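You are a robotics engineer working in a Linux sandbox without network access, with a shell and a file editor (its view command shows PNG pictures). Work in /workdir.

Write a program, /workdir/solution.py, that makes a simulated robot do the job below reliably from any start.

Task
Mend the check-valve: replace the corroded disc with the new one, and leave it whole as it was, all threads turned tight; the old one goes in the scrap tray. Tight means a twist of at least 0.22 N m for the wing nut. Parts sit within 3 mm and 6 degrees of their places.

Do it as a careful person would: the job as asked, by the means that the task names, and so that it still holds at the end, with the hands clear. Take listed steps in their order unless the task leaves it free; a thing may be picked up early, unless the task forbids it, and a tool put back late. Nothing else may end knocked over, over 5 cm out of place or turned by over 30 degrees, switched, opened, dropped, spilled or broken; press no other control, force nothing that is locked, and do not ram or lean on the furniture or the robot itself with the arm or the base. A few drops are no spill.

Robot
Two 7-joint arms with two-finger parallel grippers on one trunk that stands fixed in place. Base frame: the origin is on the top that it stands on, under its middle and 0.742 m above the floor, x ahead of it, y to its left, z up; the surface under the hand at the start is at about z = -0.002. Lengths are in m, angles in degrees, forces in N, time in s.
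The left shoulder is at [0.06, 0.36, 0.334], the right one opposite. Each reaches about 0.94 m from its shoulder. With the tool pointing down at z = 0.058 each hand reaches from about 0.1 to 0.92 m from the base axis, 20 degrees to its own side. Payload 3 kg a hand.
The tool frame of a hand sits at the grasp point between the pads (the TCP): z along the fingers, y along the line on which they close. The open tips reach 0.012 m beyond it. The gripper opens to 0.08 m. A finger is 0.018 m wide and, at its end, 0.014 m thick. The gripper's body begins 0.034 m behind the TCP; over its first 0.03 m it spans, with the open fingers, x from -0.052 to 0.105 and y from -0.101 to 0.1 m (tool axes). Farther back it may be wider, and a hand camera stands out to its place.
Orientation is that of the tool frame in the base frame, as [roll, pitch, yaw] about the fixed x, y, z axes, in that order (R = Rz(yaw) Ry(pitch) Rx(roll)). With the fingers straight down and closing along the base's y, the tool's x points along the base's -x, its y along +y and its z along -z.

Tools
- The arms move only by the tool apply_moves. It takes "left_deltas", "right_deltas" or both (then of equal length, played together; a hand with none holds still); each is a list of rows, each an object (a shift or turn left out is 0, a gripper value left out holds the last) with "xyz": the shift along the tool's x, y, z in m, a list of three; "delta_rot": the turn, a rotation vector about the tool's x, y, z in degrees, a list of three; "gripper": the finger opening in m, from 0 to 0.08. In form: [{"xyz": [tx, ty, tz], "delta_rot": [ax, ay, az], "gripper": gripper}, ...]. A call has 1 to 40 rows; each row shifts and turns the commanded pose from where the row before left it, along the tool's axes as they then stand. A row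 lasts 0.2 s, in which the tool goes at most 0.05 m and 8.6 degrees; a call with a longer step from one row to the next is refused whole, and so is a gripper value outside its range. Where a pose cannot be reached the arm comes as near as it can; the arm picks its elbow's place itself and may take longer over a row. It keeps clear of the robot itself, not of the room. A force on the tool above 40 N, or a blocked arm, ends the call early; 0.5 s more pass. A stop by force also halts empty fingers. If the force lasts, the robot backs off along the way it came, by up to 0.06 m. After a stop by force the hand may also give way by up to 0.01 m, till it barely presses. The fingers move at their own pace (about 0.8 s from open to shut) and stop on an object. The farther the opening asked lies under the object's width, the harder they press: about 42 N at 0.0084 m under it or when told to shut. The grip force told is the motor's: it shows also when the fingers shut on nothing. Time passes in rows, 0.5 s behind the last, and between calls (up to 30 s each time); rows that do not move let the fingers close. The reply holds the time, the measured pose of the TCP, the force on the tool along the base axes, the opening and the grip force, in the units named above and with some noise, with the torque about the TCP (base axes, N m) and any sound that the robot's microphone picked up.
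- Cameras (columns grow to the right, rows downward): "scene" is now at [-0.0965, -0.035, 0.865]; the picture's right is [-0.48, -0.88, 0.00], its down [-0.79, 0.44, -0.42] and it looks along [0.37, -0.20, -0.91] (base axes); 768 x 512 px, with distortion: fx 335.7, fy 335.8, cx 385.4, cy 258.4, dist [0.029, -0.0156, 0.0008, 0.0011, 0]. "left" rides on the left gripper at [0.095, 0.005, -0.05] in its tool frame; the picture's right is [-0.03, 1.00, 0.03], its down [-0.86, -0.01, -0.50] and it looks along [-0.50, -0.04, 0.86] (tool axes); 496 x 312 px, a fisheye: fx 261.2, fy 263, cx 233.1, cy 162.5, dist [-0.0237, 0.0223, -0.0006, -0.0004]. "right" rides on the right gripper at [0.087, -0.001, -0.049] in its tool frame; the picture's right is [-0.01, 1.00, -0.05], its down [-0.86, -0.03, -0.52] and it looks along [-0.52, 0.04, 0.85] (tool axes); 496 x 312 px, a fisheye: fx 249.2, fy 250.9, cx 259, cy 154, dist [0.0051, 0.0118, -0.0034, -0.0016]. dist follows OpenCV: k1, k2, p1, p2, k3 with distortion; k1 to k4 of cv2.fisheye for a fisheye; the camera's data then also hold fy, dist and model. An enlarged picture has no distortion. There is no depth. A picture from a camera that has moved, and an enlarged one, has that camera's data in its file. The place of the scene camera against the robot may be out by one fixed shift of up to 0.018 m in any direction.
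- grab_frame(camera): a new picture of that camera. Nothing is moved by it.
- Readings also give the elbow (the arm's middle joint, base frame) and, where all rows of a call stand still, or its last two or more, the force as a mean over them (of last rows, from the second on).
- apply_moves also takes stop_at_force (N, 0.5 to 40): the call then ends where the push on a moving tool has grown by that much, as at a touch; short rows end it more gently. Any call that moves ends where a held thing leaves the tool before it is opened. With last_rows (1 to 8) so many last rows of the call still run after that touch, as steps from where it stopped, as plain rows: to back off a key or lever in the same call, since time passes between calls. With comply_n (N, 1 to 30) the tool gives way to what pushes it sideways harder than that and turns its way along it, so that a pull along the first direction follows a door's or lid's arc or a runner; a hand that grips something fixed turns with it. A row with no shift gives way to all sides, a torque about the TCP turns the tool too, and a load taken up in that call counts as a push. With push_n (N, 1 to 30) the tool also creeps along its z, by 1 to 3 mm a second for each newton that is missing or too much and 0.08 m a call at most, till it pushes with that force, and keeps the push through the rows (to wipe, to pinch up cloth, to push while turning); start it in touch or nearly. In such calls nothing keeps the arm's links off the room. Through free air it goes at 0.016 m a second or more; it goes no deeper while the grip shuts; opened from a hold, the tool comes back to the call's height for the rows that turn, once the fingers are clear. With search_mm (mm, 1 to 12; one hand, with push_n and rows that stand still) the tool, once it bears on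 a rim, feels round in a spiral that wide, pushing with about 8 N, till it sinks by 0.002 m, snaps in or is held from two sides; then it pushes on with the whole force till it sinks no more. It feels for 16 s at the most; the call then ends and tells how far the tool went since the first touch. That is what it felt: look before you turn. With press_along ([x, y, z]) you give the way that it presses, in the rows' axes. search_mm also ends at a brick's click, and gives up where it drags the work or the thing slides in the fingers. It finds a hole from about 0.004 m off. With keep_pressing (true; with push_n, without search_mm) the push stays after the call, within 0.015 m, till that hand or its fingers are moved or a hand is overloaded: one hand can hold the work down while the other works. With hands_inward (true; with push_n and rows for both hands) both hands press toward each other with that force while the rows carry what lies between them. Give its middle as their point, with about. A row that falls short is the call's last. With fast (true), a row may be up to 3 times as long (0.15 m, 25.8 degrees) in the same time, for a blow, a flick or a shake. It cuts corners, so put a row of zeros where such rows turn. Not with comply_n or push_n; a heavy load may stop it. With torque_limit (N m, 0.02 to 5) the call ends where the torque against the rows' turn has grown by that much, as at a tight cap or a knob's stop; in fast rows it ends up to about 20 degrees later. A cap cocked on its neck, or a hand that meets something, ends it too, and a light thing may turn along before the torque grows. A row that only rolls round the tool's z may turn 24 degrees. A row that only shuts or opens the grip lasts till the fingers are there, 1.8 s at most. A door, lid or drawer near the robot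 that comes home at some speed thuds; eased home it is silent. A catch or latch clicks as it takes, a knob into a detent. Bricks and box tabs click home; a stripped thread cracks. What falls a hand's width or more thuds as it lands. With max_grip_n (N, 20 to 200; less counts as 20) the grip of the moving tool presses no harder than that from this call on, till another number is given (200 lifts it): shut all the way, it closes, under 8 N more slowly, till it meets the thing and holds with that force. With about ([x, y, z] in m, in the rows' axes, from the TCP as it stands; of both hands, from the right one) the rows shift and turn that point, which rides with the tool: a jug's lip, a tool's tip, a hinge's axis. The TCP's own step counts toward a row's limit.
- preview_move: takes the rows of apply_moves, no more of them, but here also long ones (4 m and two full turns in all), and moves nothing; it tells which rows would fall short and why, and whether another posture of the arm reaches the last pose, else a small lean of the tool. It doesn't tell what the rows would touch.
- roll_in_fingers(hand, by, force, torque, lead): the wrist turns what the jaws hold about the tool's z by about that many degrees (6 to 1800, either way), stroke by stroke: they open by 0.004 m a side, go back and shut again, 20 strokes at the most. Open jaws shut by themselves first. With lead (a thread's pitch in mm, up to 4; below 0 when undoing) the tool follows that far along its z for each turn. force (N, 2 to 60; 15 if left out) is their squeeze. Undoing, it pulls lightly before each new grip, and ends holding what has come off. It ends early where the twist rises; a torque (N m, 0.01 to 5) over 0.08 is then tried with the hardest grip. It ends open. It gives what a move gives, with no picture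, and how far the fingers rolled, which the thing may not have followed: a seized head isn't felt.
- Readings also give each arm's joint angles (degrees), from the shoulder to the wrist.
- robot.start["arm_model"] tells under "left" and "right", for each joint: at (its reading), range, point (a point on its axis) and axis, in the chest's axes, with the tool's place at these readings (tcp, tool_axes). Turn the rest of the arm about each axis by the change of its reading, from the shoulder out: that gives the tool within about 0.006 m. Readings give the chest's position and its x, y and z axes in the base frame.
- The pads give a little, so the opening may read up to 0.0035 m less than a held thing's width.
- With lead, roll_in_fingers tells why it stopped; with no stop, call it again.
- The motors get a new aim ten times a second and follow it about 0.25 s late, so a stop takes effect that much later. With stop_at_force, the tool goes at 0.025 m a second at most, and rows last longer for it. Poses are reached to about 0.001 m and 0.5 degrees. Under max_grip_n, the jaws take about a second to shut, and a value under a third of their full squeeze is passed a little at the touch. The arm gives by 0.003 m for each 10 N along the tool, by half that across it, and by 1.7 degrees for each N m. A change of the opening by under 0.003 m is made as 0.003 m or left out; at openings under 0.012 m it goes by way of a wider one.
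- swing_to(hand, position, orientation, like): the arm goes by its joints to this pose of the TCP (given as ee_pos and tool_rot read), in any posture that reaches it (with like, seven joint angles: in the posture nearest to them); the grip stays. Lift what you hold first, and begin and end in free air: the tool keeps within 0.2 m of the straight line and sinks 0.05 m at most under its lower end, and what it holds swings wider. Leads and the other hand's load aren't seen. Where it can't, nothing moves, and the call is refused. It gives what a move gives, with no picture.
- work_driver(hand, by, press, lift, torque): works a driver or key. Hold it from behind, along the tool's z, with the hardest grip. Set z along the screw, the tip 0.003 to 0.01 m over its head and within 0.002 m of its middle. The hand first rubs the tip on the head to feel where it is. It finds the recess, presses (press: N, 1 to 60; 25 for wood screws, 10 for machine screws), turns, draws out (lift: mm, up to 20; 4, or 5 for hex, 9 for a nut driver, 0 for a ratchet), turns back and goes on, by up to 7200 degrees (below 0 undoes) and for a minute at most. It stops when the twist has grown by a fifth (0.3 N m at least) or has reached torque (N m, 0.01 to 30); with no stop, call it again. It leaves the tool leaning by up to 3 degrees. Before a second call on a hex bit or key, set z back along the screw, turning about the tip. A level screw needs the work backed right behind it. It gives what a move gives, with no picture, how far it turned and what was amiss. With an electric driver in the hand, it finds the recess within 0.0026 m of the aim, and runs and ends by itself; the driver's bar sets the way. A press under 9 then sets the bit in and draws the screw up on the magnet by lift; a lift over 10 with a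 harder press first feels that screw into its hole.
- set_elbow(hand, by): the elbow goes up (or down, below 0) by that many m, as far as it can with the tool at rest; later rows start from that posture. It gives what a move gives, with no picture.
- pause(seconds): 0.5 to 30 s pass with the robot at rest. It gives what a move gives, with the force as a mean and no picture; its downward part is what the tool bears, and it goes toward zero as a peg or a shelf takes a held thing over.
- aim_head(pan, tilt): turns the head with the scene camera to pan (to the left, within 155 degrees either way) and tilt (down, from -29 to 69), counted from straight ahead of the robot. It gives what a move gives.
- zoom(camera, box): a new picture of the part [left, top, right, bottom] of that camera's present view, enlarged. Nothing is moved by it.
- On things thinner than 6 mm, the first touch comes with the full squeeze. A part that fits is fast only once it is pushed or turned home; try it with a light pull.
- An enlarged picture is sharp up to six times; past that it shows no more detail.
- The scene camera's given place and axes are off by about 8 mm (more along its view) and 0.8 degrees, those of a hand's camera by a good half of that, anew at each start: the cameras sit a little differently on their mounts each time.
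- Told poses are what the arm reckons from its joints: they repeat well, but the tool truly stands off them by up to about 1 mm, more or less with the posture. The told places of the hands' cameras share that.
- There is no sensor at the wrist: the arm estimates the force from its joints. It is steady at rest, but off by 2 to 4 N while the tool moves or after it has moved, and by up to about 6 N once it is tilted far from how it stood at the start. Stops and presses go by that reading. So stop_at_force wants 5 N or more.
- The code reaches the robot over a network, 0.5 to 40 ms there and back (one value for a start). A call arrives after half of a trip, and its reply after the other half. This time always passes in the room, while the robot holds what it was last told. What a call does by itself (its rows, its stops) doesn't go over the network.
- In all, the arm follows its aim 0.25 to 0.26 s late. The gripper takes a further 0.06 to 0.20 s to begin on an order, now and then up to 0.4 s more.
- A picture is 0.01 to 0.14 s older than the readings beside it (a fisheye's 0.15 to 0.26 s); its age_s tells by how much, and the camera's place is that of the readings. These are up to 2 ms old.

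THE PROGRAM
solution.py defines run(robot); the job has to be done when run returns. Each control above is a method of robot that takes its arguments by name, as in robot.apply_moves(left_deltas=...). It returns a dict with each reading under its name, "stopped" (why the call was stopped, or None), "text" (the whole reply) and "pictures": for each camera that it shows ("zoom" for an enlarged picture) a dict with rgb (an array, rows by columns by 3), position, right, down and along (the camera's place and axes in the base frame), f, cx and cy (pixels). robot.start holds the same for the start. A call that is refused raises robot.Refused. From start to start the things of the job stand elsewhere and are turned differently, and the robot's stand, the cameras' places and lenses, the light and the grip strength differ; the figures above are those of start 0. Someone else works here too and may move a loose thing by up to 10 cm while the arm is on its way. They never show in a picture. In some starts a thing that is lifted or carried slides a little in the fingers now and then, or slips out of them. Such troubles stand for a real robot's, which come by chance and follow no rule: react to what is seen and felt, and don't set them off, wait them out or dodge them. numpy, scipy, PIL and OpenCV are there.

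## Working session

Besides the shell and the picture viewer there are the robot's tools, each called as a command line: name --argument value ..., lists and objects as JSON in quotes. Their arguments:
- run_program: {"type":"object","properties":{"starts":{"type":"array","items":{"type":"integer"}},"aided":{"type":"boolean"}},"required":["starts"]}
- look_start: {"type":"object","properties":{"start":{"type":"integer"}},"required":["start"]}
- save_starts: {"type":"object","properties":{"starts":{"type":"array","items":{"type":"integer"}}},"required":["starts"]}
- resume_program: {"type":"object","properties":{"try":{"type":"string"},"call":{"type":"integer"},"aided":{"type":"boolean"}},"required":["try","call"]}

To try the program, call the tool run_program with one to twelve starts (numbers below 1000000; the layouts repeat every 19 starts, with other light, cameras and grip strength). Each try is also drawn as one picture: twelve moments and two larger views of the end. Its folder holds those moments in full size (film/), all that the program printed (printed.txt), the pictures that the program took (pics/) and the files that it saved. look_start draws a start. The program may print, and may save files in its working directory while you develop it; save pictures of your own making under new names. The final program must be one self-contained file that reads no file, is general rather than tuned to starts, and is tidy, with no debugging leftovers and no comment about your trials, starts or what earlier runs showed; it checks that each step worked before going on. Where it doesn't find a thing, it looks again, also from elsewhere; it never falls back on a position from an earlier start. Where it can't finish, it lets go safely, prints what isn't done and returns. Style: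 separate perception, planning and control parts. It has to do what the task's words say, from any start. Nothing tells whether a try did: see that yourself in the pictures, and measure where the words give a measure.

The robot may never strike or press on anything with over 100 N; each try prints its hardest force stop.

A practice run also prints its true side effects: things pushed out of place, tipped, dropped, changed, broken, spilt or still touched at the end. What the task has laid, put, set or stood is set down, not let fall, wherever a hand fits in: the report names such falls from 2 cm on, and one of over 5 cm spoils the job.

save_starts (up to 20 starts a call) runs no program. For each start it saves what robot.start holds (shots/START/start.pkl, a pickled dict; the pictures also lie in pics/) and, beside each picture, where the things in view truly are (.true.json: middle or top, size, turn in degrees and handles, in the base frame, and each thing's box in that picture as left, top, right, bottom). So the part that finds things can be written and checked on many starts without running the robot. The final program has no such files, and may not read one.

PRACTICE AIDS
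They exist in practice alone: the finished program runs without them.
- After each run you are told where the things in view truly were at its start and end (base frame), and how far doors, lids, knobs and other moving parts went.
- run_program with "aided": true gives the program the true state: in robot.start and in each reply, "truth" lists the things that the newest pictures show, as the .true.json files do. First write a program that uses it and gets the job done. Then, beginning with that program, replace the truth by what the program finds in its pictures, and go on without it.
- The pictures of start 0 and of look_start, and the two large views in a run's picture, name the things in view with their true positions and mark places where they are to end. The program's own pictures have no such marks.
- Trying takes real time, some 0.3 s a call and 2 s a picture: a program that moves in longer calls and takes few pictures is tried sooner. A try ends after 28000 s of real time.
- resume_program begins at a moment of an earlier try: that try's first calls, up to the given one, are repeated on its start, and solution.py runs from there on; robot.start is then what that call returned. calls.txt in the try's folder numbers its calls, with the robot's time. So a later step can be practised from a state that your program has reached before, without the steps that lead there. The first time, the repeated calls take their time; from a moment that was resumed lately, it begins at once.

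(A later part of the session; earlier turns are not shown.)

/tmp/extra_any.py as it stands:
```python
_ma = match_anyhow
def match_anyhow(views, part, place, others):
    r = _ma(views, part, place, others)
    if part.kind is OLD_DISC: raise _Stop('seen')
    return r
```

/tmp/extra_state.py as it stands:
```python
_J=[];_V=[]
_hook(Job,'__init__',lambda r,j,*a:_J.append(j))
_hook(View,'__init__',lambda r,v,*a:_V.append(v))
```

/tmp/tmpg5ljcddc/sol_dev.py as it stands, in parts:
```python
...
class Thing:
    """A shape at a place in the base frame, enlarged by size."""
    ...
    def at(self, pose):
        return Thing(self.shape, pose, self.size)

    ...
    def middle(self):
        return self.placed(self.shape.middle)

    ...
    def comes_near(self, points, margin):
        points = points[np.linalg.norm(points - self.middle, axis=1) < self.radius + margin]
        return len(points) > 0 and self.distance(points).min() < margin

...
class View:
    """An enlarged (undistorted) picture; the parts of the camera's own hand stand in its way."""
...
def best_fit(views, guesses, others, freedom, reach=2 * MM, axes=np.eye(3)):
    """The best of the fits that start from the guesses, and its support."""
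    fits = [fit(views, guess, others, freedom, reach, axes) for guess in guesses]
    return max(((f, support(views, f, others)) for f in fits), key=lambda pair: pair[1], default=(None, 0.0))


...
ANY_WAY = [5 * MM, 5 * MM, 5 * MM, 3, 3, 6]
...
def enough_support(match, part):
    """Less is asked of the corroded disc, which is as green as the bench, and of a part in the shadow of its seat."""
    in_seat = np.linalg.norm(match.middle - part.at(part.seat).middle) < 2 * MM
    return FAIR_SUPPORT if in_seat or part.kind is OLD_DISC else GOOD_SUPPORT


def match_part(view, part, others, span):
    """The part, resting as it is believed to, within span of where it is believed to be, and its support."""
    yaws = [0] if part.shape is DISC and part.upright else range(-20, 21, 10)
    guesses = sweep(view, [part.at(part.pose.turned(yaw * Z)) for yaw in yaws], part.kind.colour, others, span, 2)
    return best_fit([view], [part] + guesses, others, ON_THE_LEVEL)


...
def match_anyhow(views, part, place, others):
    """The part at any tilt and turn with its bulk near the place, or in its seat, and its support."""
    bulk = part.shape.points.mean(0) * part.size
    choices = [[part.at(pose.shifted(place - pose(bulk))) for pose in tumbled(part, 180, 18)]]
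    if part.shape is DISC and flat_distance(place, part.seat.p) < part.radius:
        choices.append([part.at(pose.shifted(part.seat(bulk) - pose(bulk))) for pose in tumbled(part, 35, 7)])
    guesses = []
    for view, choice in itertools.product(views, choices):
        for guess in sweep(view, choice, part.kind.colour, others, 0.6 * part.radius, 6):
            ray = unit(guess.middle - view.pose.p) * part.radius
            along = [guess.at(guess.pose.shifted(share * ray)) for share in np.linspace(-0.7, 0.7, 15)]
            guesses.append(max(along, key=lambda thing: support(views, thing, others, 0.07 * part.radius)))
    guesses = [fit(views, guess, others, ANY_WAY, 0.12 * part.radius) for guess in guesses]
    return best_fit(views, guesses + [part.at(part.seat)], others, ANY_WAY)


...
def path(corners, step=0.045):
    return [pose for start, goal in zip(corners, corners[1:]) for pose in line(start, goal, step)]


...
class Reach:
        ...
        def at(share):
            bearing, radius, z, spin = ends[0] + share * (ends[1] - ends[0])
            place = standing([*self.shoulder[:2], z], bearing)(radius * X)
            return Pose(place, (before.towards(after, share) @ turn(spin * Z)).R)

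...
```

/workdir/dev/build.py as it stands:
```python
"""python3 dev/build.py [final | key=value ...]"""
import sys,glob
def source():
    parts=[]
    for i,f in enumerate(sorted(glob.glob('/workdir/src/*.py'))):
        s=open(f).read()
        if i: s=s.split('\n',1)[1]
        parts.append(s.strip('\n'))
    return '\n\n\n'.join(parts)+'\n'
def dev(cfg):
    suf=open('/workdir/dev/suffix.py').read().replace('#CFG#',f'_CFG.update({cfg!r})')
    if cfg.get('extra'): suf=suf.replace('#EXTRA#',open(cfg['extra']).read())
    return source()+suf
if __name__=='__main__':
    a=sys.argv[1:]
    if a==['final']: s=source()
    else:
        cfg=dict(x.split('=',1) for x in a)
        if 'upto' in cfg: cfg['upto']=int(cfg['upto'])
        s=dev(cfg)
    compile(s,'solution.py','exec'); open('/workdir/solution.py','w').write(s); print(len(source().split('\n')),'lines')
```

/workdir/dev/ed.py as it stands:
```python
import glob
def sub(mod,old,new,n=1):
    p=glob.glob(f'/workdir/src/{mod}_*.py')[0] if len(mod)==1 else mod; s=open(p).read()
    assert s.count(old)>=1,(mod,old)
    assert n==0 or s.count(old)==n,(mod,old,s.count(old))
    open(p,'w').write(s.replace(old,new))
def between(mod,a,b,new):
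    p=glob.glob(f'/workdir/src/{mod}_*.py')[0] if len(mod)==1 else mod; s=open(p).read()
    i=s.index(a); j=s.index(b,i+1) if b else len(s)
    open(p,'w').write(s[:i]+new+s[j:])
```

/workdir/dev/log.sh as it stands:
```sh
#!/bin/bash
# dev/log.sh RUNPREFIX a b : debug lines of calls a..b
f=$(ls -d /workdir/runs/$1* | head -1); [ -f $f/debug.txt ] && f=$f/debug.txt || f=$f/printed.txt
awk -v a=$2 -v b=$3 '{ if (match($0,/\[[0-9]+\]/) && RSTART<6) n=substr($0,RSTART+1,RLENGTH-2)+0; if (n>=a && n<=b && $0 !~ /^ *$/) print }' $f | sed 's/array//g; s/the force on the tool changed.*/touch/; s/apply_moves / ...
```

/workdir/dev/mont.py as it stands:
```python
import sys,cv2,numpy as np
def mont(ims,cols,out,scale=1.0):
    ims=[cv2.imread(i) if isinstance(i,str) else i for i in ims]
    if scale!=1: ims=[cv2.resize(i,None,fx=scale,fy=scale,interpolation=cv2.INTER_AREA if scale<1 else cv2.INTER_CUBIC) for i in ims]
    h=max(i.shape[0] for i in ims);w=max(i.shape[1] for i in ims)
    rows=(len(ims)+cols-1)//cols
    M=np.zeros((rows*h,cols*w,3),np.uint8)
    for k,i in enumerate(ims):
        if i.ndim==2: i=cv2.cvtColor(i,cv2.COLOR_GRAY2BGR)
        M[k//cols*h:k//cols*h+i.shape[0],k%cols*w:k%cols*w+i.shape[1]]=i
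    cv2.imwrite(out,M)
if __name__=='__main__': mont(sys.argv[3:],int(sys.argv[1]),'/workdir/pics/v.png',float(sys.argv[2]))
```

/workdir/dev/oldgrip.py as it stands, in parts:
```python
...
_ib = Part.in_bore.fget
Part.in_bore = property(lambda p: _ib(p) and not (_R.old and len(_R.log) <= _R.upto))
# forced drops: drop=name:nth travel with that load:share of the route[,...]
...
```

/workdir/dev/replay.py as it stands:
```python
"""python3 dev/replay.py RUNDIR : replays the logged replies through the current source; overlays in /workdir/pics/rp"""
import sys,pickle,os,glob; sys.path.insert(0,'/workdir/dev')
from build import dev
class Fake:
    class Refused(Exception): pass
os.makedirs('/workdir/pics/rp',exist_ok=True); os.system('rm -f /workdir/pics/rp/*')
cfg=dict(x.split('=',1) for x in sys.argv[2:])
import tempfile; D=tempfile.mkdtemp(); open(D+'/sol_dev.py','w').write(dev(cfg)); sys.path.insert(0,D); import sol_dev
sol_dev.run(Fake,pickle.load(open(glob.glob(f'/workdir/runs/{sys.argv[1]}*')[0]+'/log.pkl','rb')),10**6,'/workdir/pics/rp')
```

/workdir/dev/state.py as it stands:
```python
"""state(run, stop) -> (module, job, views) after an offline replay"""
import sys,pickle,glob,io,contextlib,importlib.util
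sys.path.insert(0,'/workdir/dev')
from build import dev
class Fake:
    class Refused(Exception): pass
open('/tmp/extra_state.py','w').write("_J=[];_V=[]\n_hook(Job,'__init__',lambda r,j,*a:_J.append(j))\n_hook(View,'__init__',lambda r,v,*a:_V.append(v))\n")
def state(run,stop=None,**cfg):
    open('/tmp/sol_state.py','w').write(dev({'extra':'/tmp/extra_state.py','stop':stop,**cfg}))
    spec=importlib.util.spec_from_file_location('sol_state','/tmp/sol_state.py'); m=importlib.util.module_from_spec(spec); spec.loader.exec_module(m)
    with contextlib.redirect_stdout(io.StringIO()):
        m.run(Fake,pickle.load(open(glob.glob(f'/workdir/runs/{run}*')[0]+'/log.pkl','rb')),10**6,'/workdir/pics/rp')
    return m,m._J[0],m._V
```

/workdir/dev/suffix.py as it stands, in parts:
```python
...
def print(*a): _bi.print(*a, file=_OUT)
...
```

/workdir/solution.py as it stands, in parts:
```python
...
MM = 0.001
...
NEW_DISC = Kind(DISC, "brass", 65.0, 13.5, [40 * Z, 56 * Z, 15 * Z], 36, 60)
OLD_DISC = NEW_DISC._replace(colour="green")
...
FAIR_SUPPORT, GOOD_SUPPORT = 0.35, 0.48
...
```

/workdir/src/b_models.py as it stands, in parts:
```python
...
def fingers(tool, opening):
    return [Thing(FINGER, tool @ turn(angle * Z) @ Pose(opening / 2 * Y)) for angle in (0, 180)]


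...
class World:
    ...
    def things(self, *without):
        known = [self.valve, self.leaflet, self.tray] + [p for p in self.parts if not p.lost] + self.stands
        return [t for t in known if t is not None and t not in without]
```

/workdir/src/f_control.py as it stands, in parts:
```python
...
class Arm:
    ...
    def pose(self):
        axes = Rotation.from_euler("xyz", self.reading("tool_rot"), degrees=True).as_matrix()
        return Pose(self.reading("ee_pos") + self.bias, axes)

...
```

resume_program --try "060_start66" --call 149 --aided true

```text
start 66: the program ran to its end; ended at 832 s after 187 calls; force stops 0; side effects: none; picture: runs/075_start66/film.png
truly, at the start (base frame, m): new disc middle [0.405, -0.091, 0.027], turned -158.0 degrees; valve bonnet middle [0.404, -0.222, 0.083], turned -85.0 degrees; wing nut middle [0.398, -0.166, 0.083], turned -85.0 degrees; wing nut middle [0.409, -0.278, 0.085], turned -178.0 degrees; scrap tray top [0.356, -0.437, -0.005], turned -64.0 degrees; valve leaflet middle [0.638, -0.092, 0.121], turned -89.0 degrees; scrap tray middle [0.356, -0.437, 0.006], turned -64.0 degrees; clamping nut middle [0.349, -0.646, 0.0], turned -76.0 degrees; clamping nut middle [0.416, -0.645, 0.0], turned -92.0 degrees; channel plate middle [0.411, -0.78, 0.008], turned -93.0 degrees; channel plate middle [0.335, -0.788, 0.008], turned -85.0 degrees; channel plate middle [0.274, -0.806, 0.008], turned -85.0 degrees; plate rest middle [0.386, -0.803, -0.001], turned -88.0 degrees; channel plate middle [0.531, -0.775, 0.008], turned -85.0 degrees
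truly, at the end (base frame, m): new disc middle [0.404, -0.222, 0.055], turned -58.0 degrees; valve bonnet middle [0.183, -0.033, 0.013], turned -84.0 degrees; wing nut middle [0.304, -0.042, 0.003], turned -11.0 degrees; wing nut middle [0.353, 0.038, 0.003], turned 165.0 degrees; corroded disc middle [0.349, -0.42, 0.031], turned -163.0 degrees; scrap tray top [0.356, -0.437, -0.005], turned -64.0 degrees; scrap tray middle [0.356, -0.437, 0.006], turned -64.0 degrees; valve leaflet middle [0.641, -0.092, 0.121], turned -88.0 degrees; injector leaflet middle [0.525, 0.468, 0.121], turned -67.0 degrees; cap nut middle [0.334, 0.316, 0.021], turned -53.0 degrees; nozzle middle [0.341, 0.388, 0.02], turned -75.0 degrees; clamping nut middle [0.416, -0.645, 0.0], turned -92.0 degrees; clamping nut middle [0.349, -0.646, 0.0], turned -76.0 degrees
[150] the corroded disc left the fingers
[179] neither hand has room or reach for the corroded disc
[195] the corroded disc is not where it was
[238] the new disc left the fingers
[247] neither hand has room or reach for the new disc
[247] neither hand has room or reach for the new disc
[247] neither hand has room or reach for the new disc
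[249] the new disc is not where it was
[270] neither hand has room or reach for the new disc
[293] there is no room to set the new disc down
stop: asked
calls 335 clock 832 real 515 cpu 113
```

```bash
cd /workdir && dev/log.sh 075 149 400 170 | grep -v "tray\|==\|touch\|held\|lowered" | head -50
```

```text
 [150] 
[150] 365s MISHAP the corroded disc left the fingers
[165] 395s anyhow corroded disc [ 403.5 -223.2 74.5] yaw 97.4 sup 0.30 err [81.2 61.1 30.6] yaw -73.6 tilt 177.8/109 ['#36', '#37', '#38']
[171] 416s sightings corroded disc [([ 331.2, -289. , 16.7])] ['#39', '#40', '#41']
[179] 435s anyhow corroded disc [ 352. -297.1 19.1] yaw -10.4 sup 0.66 err [-0.8 0.2 -0.4] yaw -1.4 tilt 108.8/109 ['#42', '#43', '#44']
[179] 435s MISHAP neither hand has room or reach for the corroded disc
[181] 449s match corroded disc [ 352.1 -296.6 19.1] yaw 170.0 sup 0.78 err [-0.8 0.5 -0.4] yaw -1.0 tilt 108.8/109 #45
[188] 464s bare True [ 283.1 -202. -8.4] #47
[195] 475s match corroded disc [ 283.1 -202. -8.4] yaw 150.4 sup 0.00 err [3.1 2. 0.4] yaw -2.6 tilt 0.0/0 #49
[195] 475s MISHAP the corroded disc is not where it was
[207] 508s sightings corroded disc [([ 278.9, -202.5, 17.5]), ([ -45.6, -198.1, 62.3])] ['#51', '#52', '#53']
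[215] 526s anyhow corroded disc [ 279.7 -203. -7.3] yaw 5.3 sup 0.56 err [-0.3 1. 1.6] yaw 32.3 tilt 0.1/0 ['#54', '#55', '#56']
[217] 536s match corroded disc [ 280.1 -203.1 -7.3] yaw -173.7 sup 0.62 err [0.1 0.9 1.6] yaw 33.3 tilt 0.0/0 #57
[230] 557s match corroded disc [ 348.9 -420.1 -4.4] yaw 50.5 sup 0.66 err [-0.1 -0.1 0.4] yaw 33.5 tilt 0.0/0 #61
[232] 563s match new disc [404.9 -89.9 -6.6] yaw -1.8 sup 0.76 err [-0.1 1.1 2.3] yaw -23.8 tilt 0.0/0 #62
 [238] 
[238] 574s MISHAP the new disc left the fingers
[247] 593s anyhow new disc [ 403.8 -222.5 76.1] yaw -174.1 sup 0.55 err [-91.1 39.2 32.2] yaw -45.1 tilt 178.9/109 ['#64', '#65', '#66']
[247] 593s MISHAP neither hand has room or reach for the new disc
[247] 593s MISHAP neither hand has room or reach for the new disc
[247] 593s MISHAP neither hand has room or reach for the new disc
[249] 628s match new disc [ 405.1 -220.2 76.1] yaw -16.6 sup 0.30 err [-89.5 41.4 32.2] yaw -67.6 tilt 178.9/109 #67
[249] 628s MISHAP the new disc is not where it was
[257] 646s anyhow new disc [ 404.7 -223.9 43.5] yaw 89.7 sup 0.44 err [-86.1 32.1 0.3] yaw 38.7 tilt 169.5/109 ['#68', '#69', '#70']
[263] 675s sightings new disc [([ 503.8, -249.8, 20.1]), ([ 405.3, -227.1, 56.7]), ([ 541.6, -533.4, 79.5]), ([ 435.1, -509. , 85.2])] ['#71', '#72', '#73']
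[270] 692s anyhow new disc [ 521.5 -240.2 18.9] yaw 36.4 sup 0.74 err [-0.7 0.4 -0.7] yaw -14.6 tilt 108.9/109 ['#74', '#75', '#76']
[270] 692s MISHAP neither hand has room or reach for the new disc
[286] 745s calib [ 403.6 -222.1 -8.1] yaw -84.6 size 0.9996 cam [0.4 1.2 1.7] [ 0.2 -0.3 -0.3] ['0.58#77', '0.62#78', '0.70#79', '0.69#80', '0.70#81']
[288] 752s match new disc [ 521.9 -239.6 18.9] yaw 36.4 sup 0.78 err [-0.2 1. -0.7] yaw -14.6 tilt 108.9/109 #82
[293] 759s MISHAP there is no room to set the new disc down
[296] 767s bare True [383.1 -62. -8.4] #85
[306] 782s match new disc [380. -66.8 7.7] yaw -69.3 sup 0.72 err [ 0.9 -0.1 3.3] yaw -22.3 tilt 60.6/62 #89
[306] 782s MISHAP neither hand has room or reach for the new disc
[308] 786s match new disc [380. -69.1 7.7] yaw -69.6 sup 0.64 err [ 0.8 -2.5 3.3] yaw -22.6 tilt 60.6/62 #90
[315] 799s bare True [383.1 -62. -8.4] #92
[321] 810s match new disc [382.6 -60. -8.4] yaw -69.5 sup 0.83 err [-0.4 1. 0.4] yaw -11.5 tilt 0.0/0 #94
[323] 814s match new disc [382.7 -59.8 -8.4] yaw -69.1 sup 0.82 err [-0.3 1.2 0.4] yaw -11.1 tilt 0.0/0 #95
[334] 832s match new disc [ 403.3 -221.3 19.1] yaw -70.3 sup 0.76 err [-0.7 0.7 0. ] yaw -12.3 tilt 0.0/0 #98
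stop: asked
```

```bash
cd /workdir/dev && python3 - <<'E'
from ed import *
sub('d','''    return best_fit(views, guesses + [part.at(part.seat)], others, ANY_WAY)
''','''    return best_fit(views, [g for g in guesses if not sunken(g, others)] + [part.at(part.seat)], others, ANY_WAY)
''')
sub('d','''def match_anyhow(''','''def sunken(match, others):
    """Whether the match lies overturned within another thing, as one that follows the rings of the bore does."""
    return match.pose.tilt > 60 and any(thing.comes_near(match.middle[None], 0) for thing in others)


def match_anyhow(''')
E
cat /workdir/dev/oldgrip.py | sed 's/len(_R.log) <= _R.upto))/len(_R.log) <= 149))/' > /tmp/extra_any.py; cat >> /tmp/extra_any.py <<'E'
_ma = match_anyhow; _sk = sunken
def match_anyhow(views, part, place, others):
    global sunken
    sunken = _sk; r = _ma(views, part, place, others)
    s = best_fit(views, [part.at(part.seat)], others, ANY_WAY); print('  anyhow seat guess', round(s[1], 2), enough_support(s[0], part), '| need', enough_support(r[0], part))
    sunken = lambda *a: False
    return _ma(views, part, place, others)
E
cd /workdir; python3 dev/replay.py 075 extra=/tmp/extra_any.py | grep -i "anyhow\|stop:" | cut -c1-160
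```

```text
[34] 74s anyhow new disc [404.6 -91.2  -6.6] yaw -0.5 sup 0.87 err [-0.4 -0.2  2.3] yaw -22.5 tilt 0.1/0 ['#12', '#13', '#14']
  anyhow seat guess 0.0 0.35 | need 0.48
[34] 74s anyhow new disc [404.6 -91.2  -6.6] yaw -0.5 sup 0.87 err [-0.4 -0.2  2.3] yaw -22.5 tilt 0.1/0 ['#15', '#16', '#17']
[165] 395s anyhow corroded disc [ 401.7 -222.6   19.7] yaw -83.2 sup 0.24 err [79.9 60.2 47.6] yaw -74.2 tilt 0.4/109 ['#39', '#40', '#41']
  anyhow seat guess 0.24 0.35 | need 0.35
[165] 395s anyhow corroded disc [ 403.5 -223.2   74.5] yaw 97.4 sup 0.30 err [81.2 61.1 30.6] yaw -73.6 tilt 177.8/109 ['#42', '#43', '#44']
stop: replay diverged at 175: zoom vs apply_moves
```

```bash
cd /workdir && cat > /tmp/t.py <<'E'
import sys,pickle,glob; sys.path.insert(0,'dev')
import state, numpy as np
open('/tmp/extra_state.py','a').write(open('dev/oldgrip.py').read())
m,j,V=state.state('075',stop='spot' if 0 else None)
L=pickle.load(open(glob.glob('runs/075*')[0]+'/log.pkl','rb'))
def views(a,b):
    out=[]
    for i in range(a,b+1):
        n,k,r=L[i]
        if n=='apply_moves': j.arm.reply=r
        elif n=='zoom' and L[i-1][0]!='zoom':
            out.append(m.View(r['pictures']['zoom'],j.arm.camera,m.fingers(j.arm.pose,j.arm.width)+[m.Thing(m.PALM_FRONT,j.arm.pose)]))
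    return out
j.old.lost=j.new.lost=True
for a,b in ((239,247),(250,257)):
    vs=views(a,b); others=j.world.things()
    for part in (j.new,j.old):
        r,s=m.match_anyhow(vs,part,part.seat.p+[0,0.01,0.058],others)
        r2,s2=m.best_fit(vs,[part.at(part.seat)],others,m.ANY_WAY)
        print(len(vs),part.name,(r.pose.p-part.seat.p)*1e3,round(r.pose.tilt),round(s,2),m.enough_support(r,part),'seat',round(s2,2),m.enough_support(r2,part))
        part.pose=part.seat
        print('   single',[round(m.match_part(v,part,others,0.02)[1],2) for v in vs])
E
python3 /tmp/t.py
```

```text
3 new disc [ -4.1   3.1 -17.7] 20 0.44 0.48 seat 0.37 0.48
   single [0.4, 0.38, 0.33]
3 corroded disc [-9.4 -7.4 -8. ] 36 0.4 0.35 seat 0.37 0.35
   single [0.38, 0.38, 0.33]
3 new disc [  2.7   1.6 -14.1] 20 0.38 0.48 seat 0.25 0.48
   single [0.41, 0.28, 0.31]
3 corroded disc [ -1.2   7.9 -16.7] 31 0.4 0.35 seat 0.25 0.35
   single [0.41, 0.28, 0.31]
```

```bash
cd /workdir/dev && python3 - <<'E'
from ed import *
between('d','def enough_support(','def match_part(','''def enough_support(match, part):
    """Less is asked of a part in the shadow of its seat, and of the corroded disc, which is as green as the bench.

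    The rings of an empty bore look somewhat like a disc, so a new or a lost disc gets no such allowance there.
    """
    off_seat = np.linalg.norm(match.middle - part.at(part.seat).middle)
    if part.kind is OLD_DISC:
        return GOOD_SUPPORT if part.lost and off_seat < part.radius else FAIR_SUPPORT
    return FAIR_SUPPORT if off_seat < 2 * MM and part.kind is not NEW_DISC else GOOD_SUPPORT


''')
E
cd /workdir; python3 /tmp/t.py | grep -v single; python3 dev/build.py final; python3 /tmp/unused.py; awk 'length>120' solution.py
```

```text
3 new disc [ -4.1   3.1 -17.7] 20 0.44 0.48 seat 0.37 0.48
3 corroded disc [-9.4 -7.4 -8. ] 36 0.4 0.48 seat 0.37 0.48
3 new disc [  2.7   1.6 -14.1] 20 0.38 0.48 seat 0.25 0.48
3 corroded disc [ -1.2   7.9 -16.7] 31 0.4 0.48 seat 0.25 0.48
1850 lines
unused ['run']
attrs never read set()
seat_targets unused {'world'} shadow set()
```

run_program --starts '[83,84,85,86,87,88,89,90,91,92,93,94]'

```text
start 83: the program ran to its end; ended at 781 s after 315 calls; force stops 0; side effects: none; picture: runs/076_start83/film.png
truly, at the start (base frame, m): new disc middle [0.184, -0.199, 0.036], turned -119.0 degrees; valve bonnet middle [0.378, -0.2, 0.091], turned -84.0 degrees; wing nut middle [0.372, -0.143, 0.093], turned -169.0 degrees; wing nut middle [0.384, -0.256, 0.094], turned 150.0 degrees; scrap tray top [0.354, -0.438, 0.004], turned -41.0 degrees; scrap tray middle [0.354, -0.438, 0.015], turned -41.0 degrees; clamping nut middle [0.335, -0.612, 0.008], turned -85.0 degrees; valve leaflet middle [0.608, -0.264, 0.127], turned -96.0 degrees; clamping nut middle [0.276, -0.616, 0.008], turned -47.0 degrees; plate rest middle [0.399, -0.743, 0.006], turned -71.0 degrees; channel plate middle [0.407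, -0.757, 0.015], turned -84.0 degrees; channel plate middle [0.535, -0.754, 0.015], turned -87.0 degrees; channel plate middle [0.318, -0.766, 0.015], turned -84.0 degrees
truly, at the end (base frame, m): valve bonnet middle [0.378, -0.199, 0.091], turned -84.0 degrees; wing nut middle [0.372, -0.143, 0.092], turned 75.0 degrees; wing nut middle [0.384, -0.256, 0.092], turned -14.0 degrees; corroded disc middle [0.346, -0.43, 0.04], turned 111.0 degrees; scrap tray top [0.354, -0.438, 0.004], turned -41.0 degrees; injector leaflet middle [0.495, 0.498, 0.127], turned -72.0 degrees; cap nut middle [0.382, 0.3, 0.031], turned -74.0 degrees; nozzle middle [0.265, 0.344, 0.03], turned -85.0 degrees
The valve has its new disc and is closed tight; the corroded disc is in the scrap tray.

start 84: the program ran to its end; ended at 743 s after 307 calls; force stops 0; side effects: none; picture: runs/076_start84/film.png
truly, at the start (base frame, m): new disc middle [0.264, -0.146, 0.027], turned -137.0 degrees; valve bonnet middle [0.371, -0.196, 0.082], turned -86.0 degrees; wing nut middle [0.367, -0.141, 0.082], turned -86.0 degrees; wing nut middle [0.375, -0.251, 0.084], turned 166.0 degrees; scrap tray top [0.331, -0.417, -0.004], turned -65.0 degrees; valve leaflet middle [0.591, -0.296, 0.123], turned -98.0 degrees; scrap tray middle [0.331, -0.417, 0.006], turned -65.0 degrees; clamping nut middle [0.291, -0.605, 0.0], turned -71.0 degrees; clamping nut middle [0.42, -0.609, 0.0], turned -130.0 degrees; channel plate middle [0.192, -0.708, 0.006], turned -83.0 degrees; channel plate middle [0.381, -0.754, 0.008], turned -86.0 degrees
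truly, at the end (base frame, m): new disc middle [0.372, -0.195, 0.054], turned -137.0 degrees; valve bonnet middle [0.371, -0.196, 0.081], turned -86.0 degrees; wing nut middle [0.367, -0.141, 0.082], turned 84.0 degrees; wing nut middle [0.375, -0.251, 0.082], turned 101.0 degrees; corroded disc middle [0.326, -0.407, 0.031], turned -85.0 degrees; scrap tray top [0.331, -0.417, -0.004], turned -65.0 degrees; injector leaflet middle [0.501, 0.563, 0.123], turned -83.0 degrees; cap nut middle [0.36, 0.301, 0.025], turned -66.0 degrees; nozzle middle [0.299, 0.435, 0.022], turned -127.0 degrees; stop disc middle [0.296, 0.371, -0.002], turned -60.0 degrees
The valve has its new disc and is closed tight; the corroded disc is in the scrap tray.

start 85: the program ran to its end; ended at 755 s after 310 calls; force stops 0; side effects: none; picture: runs/076_start85/film.png
truly, at the start (base frame, m): new disc middle [0.405, -0.091, 0.027], turned -158.0 degrees; valve bonnet middle [0.404, -0.222, 0.083], turned -85.0 degrees; wing nut middle [0.399, -0.166, 0.083], turned -85.0 degrees; wing nut middle [0.409, -0.278, 0.085], turned -178.0 degrees; scrap tray top [0.356, -0.437, -0.005], turned -64.0 degrees; valve leaflet middle [0.638, -0.092, 0.121], turned -89.0 degrees; scrap tray middle [0.356, -0.437, 0.006], turned -64.0 degrees; clamping nut middle [0.417, -0.645, 0.0], turned -92.0 degrees; clamping nut middle [0.349, -0.646, 0.0], turned -76.0 degrees
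truly, at the end (base frame, m): new disc middle [0.404, -0.222, 0.055], turned -158.0 degrees; valve bonnet middle [0.404, -0.221, 0.082], turned -84.0 degrees; wing nut middle [0.399, -0.166, 0.083], turned -32.0 degrees; wing nut middle [0.409, -0.278, 0.083], turned -99.0 degrees; corroded disc middle [0.355, -0.418, 0.031], turned 140.0 degrees; scrap tray top [0.356, -0.437, -0.005], turned -64.0 degrees; injector leaflet middle [0.525, 0.469, 0.121], turned -67.0 degrees; cap nut middle [0.334, 0.316, 0.021], turned -53.0 degrees; nozzle middle [0.34, 0.388, 0.02], turned -75.0 degrees
The valve has its new disc and is closed tight; the corroded disc is in the scrap tray.

start 86: the program ran to its end; ended at 884 s after 357 calls; force stops 0; side effects: none; picture: runs/076_start86/film.png
truly, at the start (base frame, m): new disc middle [0.239, -0.171, 0.029], turned 147.0 degrees; valve bonnet middle [0.342, -0.281, 0.084], turned -95.0 degrees; wing nut middle [0.347, -0.225, 0.085], turned -95.0 degrees; wing nut middle [0.336, -0.338, 0.086], turned 162.0 degrees; scrap tray top [0.254, -0.472, -0.004], turned -102.0 degrees; valve leaflet middle [0.563, -0.19, 0.127], turned -93.0 degrees; scrap tray middle [0.254, -0.472, 0.008], turned -102.0 degrees; clamping nut middle [0.25, -0.653, 0.0], turned -91.0 degrees; clamping nut middle [0.178, -0.682, 0.0], turned -120.0 degrees; channel plate middle [0.373, -0.806, 0.002], turned -113.0 degrees; channel plate middle [0.268, -0.845, 0.007], turned -109.0 degrees; cap nut middle [0.427, 0.216, 0.021], turned -134.0 degrees; plate rest middle [0.231, -0.863, -0.001], turned -125.0 degrees
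truly, at the end (base frame, m): valve bonnet middle [0.342, -0.281, 0.084], turned -95.0 degrees; wing nut middle [0.347, -0.225, 0.085], turned 7.0 degrees; wing nut middle [0.336, -0.338, 0.085], turned -110.0 degrees; corroded disc middle [0.284, -0.481, 0.033], turned -95.0 degrees; scrap tray top [0.254, -0.472, -0.004], turned -102.0 degrees; injector leaflet middle [0.6, 0.403, 0.127], turned -98.0 degrees; cap nut middle [0.427, 0.216, 0.021], turned -134.0 degrees; nozzle middle [0.371, 0.275, 0.021], turned -87.0 degrees; stop disc middle [0.296, 0.333, -0.002], turned -110.0 degrees; copper ring middle [0.284, 0.266, 0.011], turned -81.0 degrees
The valve has its new disc and is closed tight; the corroded disc is in the scrap tray.

start 87: the program ran to its end; ended at 1002 s after 401 calls; force stops 0; side effects: none; picture: runs/076_start87/film.png
truly, at the start (base frame, m): new disc middle [0.485, -0.258, 0.028], turned -71.0 degrees; valve bonnet middle [0.356, -0.297, 0.085], turned -96.0 degrees; wing nut middle [0.362, -0.24, 0.085], turned -96.0 degrees; wing nut middle [0.349, -0.355, 0.086], turned -37.0 degrees; scrap tray top [0.364, -0.522, -0.005], turned -140.0 degrees; valve leaflet middle [0.608, -0.326, 0.116], turned -96.0 degrees; scrap tray middle [0.364, -0.522, 0.006], turned -140.0 degrees; cap nut middle [0.423, 0.202, 0.023], turned -83.0 degrees; clamping nut middle [0.275, -0.702, -0.001], turned -88.0 degrees; clamping nut middle [0.21, -0.695, -0.001], turned -114.0 degrees
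truly, at the end (base frame, m): new disc middle [0.356, -0.297, 0.056], turned -71.0 degrees; valve bonnet middle [0.356, -0.297, 0.084], turned -96.0 degrees; wing nut middle [0.362, -0.24, 0.085], turned 147.0 degrees; wing nut middle [0.349, -0.355, 0.085], turned 128.0 degrees; corroded disc middle [0.363, -0.52, 0.032], turned -97.0 degrees; scrap tray top [0.364, -0.522, -0.005], turned -140.0 degrees; injector leaflet middle [0.627, 0.42, 0.116], turned -88.0 degrees; nozzle middle [0.49, 0.302, 0.021], turned -170.0 degrees; cap nut middle [0.423, 0.202, 0.023], turned -83.0 degrees; copper ring middle [0.353, 0.225, 0.01], turned -96.0 degrees; ring peg middle [0.353, 0.225, 0.002], turned -96.0 degrees; stop disc middle [0.29, 0.333, -0.003], turned -61.0 degrees
The valve has its new disc and is closed tight; the corroded disc is in the scrap tray.

start 88: the program ran to its end; ended at 1071 s after 422 calls; force stops 0; side effects: none; picture: runs/076_start88/film.png
truly, at the start (base frame, m): new disc middle [0.172, -0.201, 0.03], turned 89.0 degrees; valve bonnet middle [0.353, -0.282, 0.084], turned -85.0 degrees; wing nut middle [0.348, -0.227, 0.084], turned -85.0 degrees; wing nut middle [0.358, -0.337, 0.085], turned 12.0 degrees; scrap tray top [0.256, -0.52, -0.002], turned -107.0 degrees; valve leaflet middle [0.551, -0.304, 0.119], turned -101.0 degrees; scrap tray middle [0.256, -0.52, 0.008], turned -107.0 degrees
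truly, at the end (base frame, m): valve bonnet middle [0.353, -0.282, 0.084], turned -86.0 degrees; wing nut middle [0.348, -0.227, 0.085], turned -53.0 degrees; wing nut middle [0.358, -0.337, 0.084], turned -162.0 degrees; corroded disc middle [0.282, -0.524, 0.033], turned -146.0 degrees; injector leaflet middle [0.453, 0.443, 0.119], turned -84.0 degrees; cap nut middle [0.303, 0.242, 0.027], turned -30.0 degrees; nozzle middle [0.311, 0.325, 0.024], turned -135.0 degrees
The valve has its new disc and is closed tight; the corroded disc is in the scrap tray.

start 89: the program ran to its end; ended at 868 s after 399 calls; force stops 0; side effects: none; picture: runs/076_start89/film.png
truly, at the start (base frame, m): new disc middle [0.244, -0.171, 0.035], turned -103.0 degrees; valve bonnet middle [0.386, -0.251, 0.09], turned -90.0 degrees; wing nut middle [0.386, -0.194, 0.091], turned -90.0 degrees; wing nut middle [0.386, -0.307, 0.091], turned -90.0 degrees; scrap tray top [0.365, -0.427, 0.003], turned -96.0 degrees; valve leaflet middle [0.633, -0.291, 0.129], turned -91.0 degrees; scrap tray middle [0.365, -0.427, 0.014], turned -96.0 degrees; clamping nut middle [0.282, -0.665, 0.007], turned -67.0 degrees; cap nut middle [0.403, 0.201, 0.029], turned -84.0 degrees; clamping nut middle [0.219, -0.658, 0.007], turned -81.0 degrees
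truly, at the end (base frame, m): valve bonnet middle [0.387, -0.25, 0.09], turned -90.0 degrees; wing nut middle [0.383, -0.069, 0.007], turned -106.0 degrees; wing nut middle [0.236, -0.05, 0.011], turned 159.0 degrees; corroded disc middle [0.363, -0.419, 0.039], turned 119.0 degrees; scrap tray top [0.365, -0.427, 0.003], turned -96.0 degrees; injector leaflet middle [0.606, 0.446, 0.129], turned -87.0 degrees; nozzle middle [0.377, 0.385, 0.029], turned -91.0 degrees; cap nut middle [0.403, 0.201, 0.029], turned -84.0 degrees; stop disc middle [0.341, 0.302, 0.005], turned -32.0 degrees; copper ring middle [0.327, 0.213, 0.019], turned -127.0 degrees; ring peg middle [0.327, 0.213, 0.011], turned -127.0 degrees
Stopped because the fingers missed the wing nut. Not done: screw the first nut on; screw the second nut on; draw the second nut snug; tighten the first nut; tighten the second nut; check that the first nut is still tight.

start 90: the program ran to its end; ended at 423 s after 192 calls; force stops 1, the hardest at 40 N; side effects: none; picture: runs/076_start90/film.png
truly, at the start (base frame, m): new disc middle [0.454, -0.182, 0.03], turned -79.0 degrees; valve bonnet middle [0.367, -0.239, 0.083], turned -89.0 degrees; wing nut middle [0.366, -0.185, 0.085], turned -165.0 degrees; wing nut middle [0.368, -0.293, 0.085], turned -32.0 degrees; scrap tray top [0.314, -0.415, 0.0], turned -109.0 degrees; valve leaflet middle [0.588, -0.147, 0.121], turned -85.0 degrees; scrap tray middle [0.314, -0.415, 0.01], turned -109.0 degrees; clamping nut middle [0.364, -0.637, 0.004], turned -99.0 degrees; clamping nut middle [0.297, -0.652, 0.004], turned -111.0 degrees; channel plate middle [0.363, -0.768, 0.012], turned -88.0 degrees; channel plate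 middle [0.461, -0.803, 0.012], turned -92.0 degrees
truly, at the end (base frame, m): new disc middle [0.454, -0.182, 0.03], turned -79.0 degrees; valve bonnet middle [0.255, 0.101, 0.017], turned 178.0 degrees; wing nut middle [0.295, -0.059, 0.007], turned 165.0 degrees; wing nut middle [0.227, -0.138, 0.007], turned 162.0 degrees; corroded disc middle [0.366, -0.239, 0.056], turned -89.0 degrees; scrap tray top [0.314, -0.415, 0.0], turned -109.0 degrees; injector leaflet middle [0.557, 0.541, 0.121], turned -77.0 degrees; nozzle middle [0.413, 0.357, 0.025], turned -82.0 degrees; cap nut middle [0.364, 0.247, 0.027], turned -53.0 degrees; copper ring middle [0.275, 0.282, 0.015], turned -51.0 degrees; stop disc middle [0.284, 0.368, 0.002], turned -38.0 degrees
Stopped because there is no room to set the bonnet down. Not done: lift the bonnet off; put the corroded disc in the scrap tray; put the new disc in; put the bonnet on; screw the first nut on; screw the second nut on; draw the second nut snug; tighten the first nut; tighten the second nut; check that the first nut is still tight.

start 91: the program ran to its end; ended at 1005 s after 383 calls; force stops 0; side effects: none; picture: runs/076_start91/film.png
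truly, at the start (base frame, m): new disc middle [0.166, -0.073, 0.028], turned 167.0 degrees; valve bonnet middle [0.363, -0.201, 0.083], turned -84.0 degrees; wing nut middle [0.357, -0.145, 0.085], turned -25.0 degrees; wing nut middle [0.369, -0.257, 0.086], turned -73.0 degrees; scrap tray top [0.383, -0.441, -0.003], turned -105.0 degrees; scrap tray middle [0.383, -0.441, 0.008], turned -105.0 degrees; clamping nut middle [0.401, -0.604, 0.001], turned -59.0 degrees; clamping nut middle [0.311, -0.608, 0.001], turned -56.0 degrees; valve leaflet middle [0.585, -0.306, 0.124], turned -88.0 degrees; channel plate middle [0.392, -0.758, 0.009], turned -84.0 degrees; plate rest middle [0.373, -0.764, 0.0], turned -108.0 degrees; channel plate middle [0.253, -0.758, 0.009], turned -88.0 degrees; channel plate middle [0.321, -0.788, 0.009], turned -87.0 degrees; cap nut middle [0.358, 0.262, 0.021], turned -27.0 degrees; channel plate middle [0.487, -0.78, 0.009], turned -102.0 degrees
truly, at the end (base frame, m): new disc middle [0.166, -0.073, 0.028], turned 167.0 degrees; valve bonnet middle [0.363, -0.201, 0.083], turned -85.0 degrees; wing nut middle [0.293, -0.021, 0.004], turned 166.0 degrees; wing nut middle [0.242, -0.06, 0.004], turned 164.0 degrees; scrap tray top [0.383, -0.441, -0.003], turned -105.0 degrees; injector leaflet middle [0.473, 0.562, 0.124], turned -81.0 degrees; cap nut middle [0.358, 0.262, 0.021], turned -27.0 degrees; nozzle middle [0.33, 0.436, 0.022], turned -89.0 degrees
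Stopped because the bonnet is not to be seen. Not done: lift the bonnet off; put the corroded disc in the scrap tray; put the new disc in; put the bonnet on; screw the first nut on; screw the second nut on; draw the second nut snug; tighten the first nut; tighten the second nut; check that the first nut is still tight.

start 92: the program ran to its end; ended at 799 s after 318 calls; force stops 0; side effects: none; picture: runs/076_start92/film.png
truly, at the start (base frame, m): new disc middle [0.39, -0.115, 0.034], turned -131.0 degrees; valve bonnet middle [0.374, -0.329, 0.091], turned -86.0 degrees; wing nut middle [0.37, -0.271, 0.093], turned 60.0 degrees; wing nut middle [0.378, -0.386, 0.091], turned -86.0 degrees; scrap tray top [0.345, -0.519, 0.001], turned -112.0 degrees; scrap tray middle [0.345, -0.519, 0.011], turned -112.0 degrees; valve leaflet middle [0.594, -0.436, 0.125], turned -81.0 degrees; clamping nut middle [0.293, -0.736, 0.006], turned -101.0 degrees; clamping nut middle [0.235, -0.743, 0.006], turned -86.0 degrees; channel plate middle [0.29, -0.854, 0.014], turned -87.0 degrees; channel plate middle [0.398, -0.875, 0.014], turned -98.0 degrees
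truly, at the end (base frame, m): new disc middle [0.374, -0.328, 0.062], turned -101.0 degrees; valve bonnet middle [0.374, -0.328, 0.09], turned -86.0 degrees; wing nut middle [0.37, -0.271, 0.091], turned 2.0 degrees; wing nut middle [0.378, -0.386, 0.091], turned 32.0 degrees; corroded disc middle [0.344, -0.517, 0.038], turned -85.0 degrees; scrap tray top [0.345, -0.519, 0.001], turned -112.0 degrees; injector leaflet middle [0.565, 0.386, 0.125], turned -90.0 degrees; nozzle middle [0.38, 0.256, 0.029], turned -127.0 degrees; cap nut middle [0.302, 0.219, 0.029], turned -110.0 degrees
The valve has its new disc and is closed tight; the corroded disc is in the scrap tray.

start 93: the program ran to its end; ended at 791 s after 325 calls; force stops 0; side effects: none; picture: runs/076_start93/film.png
truly, at the start (base frame, m): new disc middle [0.425, -0.285, 0.025], turned 59.0 degrees; valve bonnet middle [0.357, -0.264, 0.078], turned -95.0 degrees; wing nut middle [0.362, -0.211, 0.079], turned -95.0 degrees; wing nut middle [0.353, -0.318, 0.079], turned -95.0 degrees; scrap tray top [0.29, -0.428, -0.005], turned -106.0 degrees; scrap tray middle [0.29, -0.428, 0.005], turned -106.0 degrees; valve leaflet middle [0.605, -0.301, 0.131], turned -96.0 degrees; clamping nut middle [0.287, -0.664, -0.001], turned -82.0 degrees; clamping nut middle [0.229, -0.655, -0.001], turned -99.0 degrees
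truly, at the end (base frame, m): new disc middle [0.357, -0.264, 0.051], turned 59.0 degrees; valve bonnet middle [0.357, -0.264, 0.078], turned -95.0 degrees; wing nut middle [0.362, -0.211, 0.079], turned 12.0 degrees; wing nut middle [0.353, -0.318, 0.078], turned -92.0 degrees; corroded disc middle [0.292, -0.417, 0.029], turned -95.0 degrees; scrap tray top [0.29, -0.428, -0.005], turned -106.0 degrees; injector leaflet middle [0.612, 0.433, 0.131], turned -89.0 degrees; cap nut middle [0.449, 0.241, 0.023], turned -99.0 degrees; nozzle middle [0.439, 0.375, 0.02], turned -90.0 degrees; stop disc middle [0.3, 0.375, -0.003], turned -62.0 degrees
The valve has its new disc and is closed tight; the corroded disc is in the scrap tray.

start 94: the program ran to its end; ended at 708 s after 291 calls; force stops 0; side effects: none; picture: runs/076_start94/film.png
truly, at the start (base frame, m): new disc middle [0.221, -0.051, 0.036], turned 150.0 degrees; valve bonnet middle [0.382, -0.186, 0.093], turned -85.0 degrees; wing nut middle [0.377, -0.128, 0.096], turned 109.0 degrees; wing nut middle [0.387, -0.244, 0.095], turned 155.0 degrees; scrap tray top [0.438, -0.349, 0.004], turned -59.0 degrees; valve leaflet middle [0.628, -0.163, 0.123], turned -86.0 degrees; clamping nut middle [0.409, -0.599, 0.008], turned -121.0 degrees; clamping nut middle [0.284, -0.595, 0.008], turned -38.0 degrees; scrap tray middle [0.438, -0.349, 0.015], turned -59.0 degrees; channel plate middle [0.326, -0.728, 0.015], turned -81.0 degrees
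truly, at the end (base frame, m): valve bonnet middle [0.382, -0.186, 0.093], turned -86.0 degrees; wing nut middle [0.377, -0.128, 0.094], turned 14.0 degrees; wing nut middle [0.387, -0.244, 0.094], turned -94.0 degrees; corroded disc middle [0.442, -0.35, 0.041], turned -85.0 degrees; scrap tray top [0.438, -0.349, 0.004], turned -59.0 degrees; injector leaflet middle [0.524, 0.525, 0.123], turned -78.0 degrees; cap nut middle [0.391, 0.312, 0.03], turned -34.0 degrees; nozzle middle [0.313, 0.451, 0.03], turned -152.0 degrees; stop disc middle [0.276, 0.395, 0.005], turned -49.0 degrees; copper ring middle [0.263, 0.268, 0.017], turned -44.0 degrees
The valve has its new disc and is closed tight; the corroded disc is in the scrap tray.
```

```bash
cd /workdir && cat > dev/pics.py <<'E'
"""python3 dev/pics.py RUN a b [width cols] : montage of the program's pictures of calls a..b"""
import glob,cv2,sys
sys.path.insert(0,'/workdir/dev')
from mont import mont
d=glob.glob(f'/workdir/runs/{sys.argv[1]}*')[0]; a,b=int(sys.argv[2]),int(sys.argv[3]); w=int(sys.argv[4]) if len(sys.argv)>4 else 250; cols=int(sys.argv[5]) if len(sys.argv)>5 else 6
calls=[l.split() for l in open(d+'/calls.txt') if 'zoom' in l]
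pics=sorted(glob.glob(d+'/pics/*_zoom.png')); ims=[]
for c,p in zip(calls[-len(pics):],pics):
    if a<=int(c[0])<=b:
        im=cv2.imread(p); im=cv2.resize(im,(w,int(w*im.shape[0]/im.shape[1])),interpolation=cv2.INTER_AREA)
        cv2.putText(im,c[0],(4,16),0,0.55,(0,255,255),2); ims.append(im)
mont(ims,cols,'/workdir/pics/v.png'); print(len(ims))
E
sed -n 100,160p runs/076_start91/calls.txt | sed 's/apply_moves/m/; s/ s / /' | tr '\n' ';'; python3 dev/pics.py 076_start91 105 150
```

```text
100 246.7 m;101 247.4 m;102 252.2 m;103 254.5 m;104 255.3 m;105 260.0 m;106 262.3 m;107 263.1 m;108 268.0 m;109 270.3 m;110 271.1 m;111 276.0 m;112 278.3 m;113 279.0 m;114 284.0 m;115 286.3 m;116 287.1 m;117 292.0 m;118 294.4 m;119 295.1 m;120 300.1 m;121 303.1 m;122 303.9 m;123 309.9 m;124 312.2 m;125 312.9 m;126 318.1 m;127 320.4 m;128 321.1 m;129 322.7 m;130 322.7 zoom;131 326.7 m;132 326.7 zoom;133 328.9 m;134 328.9 zoom;135 333.3 m;136 334.5 m;137 336.0 m;138 336.0 zoom;139 340.9 m;140 340.9 zoom;141 343.6 m;142 345.3 m;143 346.3 m;144 348.0 m;145 348.1 zoom;146 352.3 m;147 353.6 m;148 357.4 m;149 357.5 zoom;150 361.6 m;151 361.7 zoom;152 365.3 m;153 365.3 zoom;154 374.1 m;155 374.1 zoom;156 375.5 set_elbow;157 383.6 m;158 383.6 zoom;159 387.0 m;160 387.1 zoom;7
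```

View /workdir/pics/v.png

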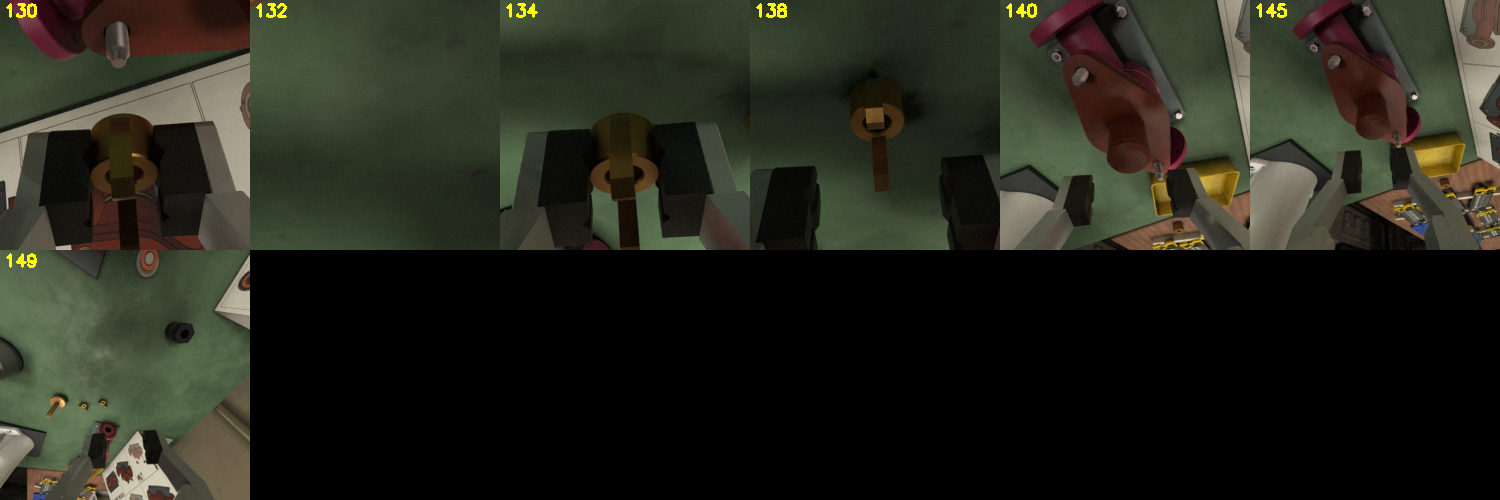

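```bash
cd /workdir && sed -n 128,192p runs/076_start90/calls.txt | sed 's/apply_moves/m/; s/ s / /' | tr '\n' ';'; python3 dev/pics.py 076_start90 128 192
```

```text
128 314.1 zoom;129 316.3 m;130 316.3 zoom;131 319.1 m;132 319.1 zoom;133 323.2 m;134 324.3 m;135 326.0 m;136 326.0 zoom;137 333.7 m;138 333.7 zoom;139 336.3 m;140 337.6 m;141 338.5 m;142 340.4 m;143 340.4 zoom;144 345.4 m;145 345.4 zoom;146 347.6 m;147 347.6 zoom;148 350.0 m;149 351.2 m;150 351.2 zoom;151 355.2 m;152 355.2 zoom;153 359.8 m;154 359.8 zoom;155 362.9 m;156 362.9 zoom;157 365.1 m;158 365.1 zoom;159 367.9 m;160 369.2 m;161 369.2 zoom;162 376.8 m;163 376.8 zoom;164 381.5 m;165 381.5 zoom;166 382.1 zoom;167 383.0 zoom;168 384.1 zoom;169 385.2 zoom;170 386.2 zoom;171 387.2 zoom;172 388.2 zoom;173 389.2 zoom;174 390.2 zoom;175 391.3 zoom;176 392.3 zoom;177 393.3 zoom;178 394.4 zoom;179 395.4 zoom;180 396.5 zoom;181 397.6 zoom;182 398.6 zoom;183 399.6 zoom;184 400.7 zoom;185 401.7 zoom;186 402.7 zoom;187 410.4 m;188 411.5 m;189 413.0 m;190 419.6 m;191 420.9 swing_to;192 422.8 swing_to;37
```

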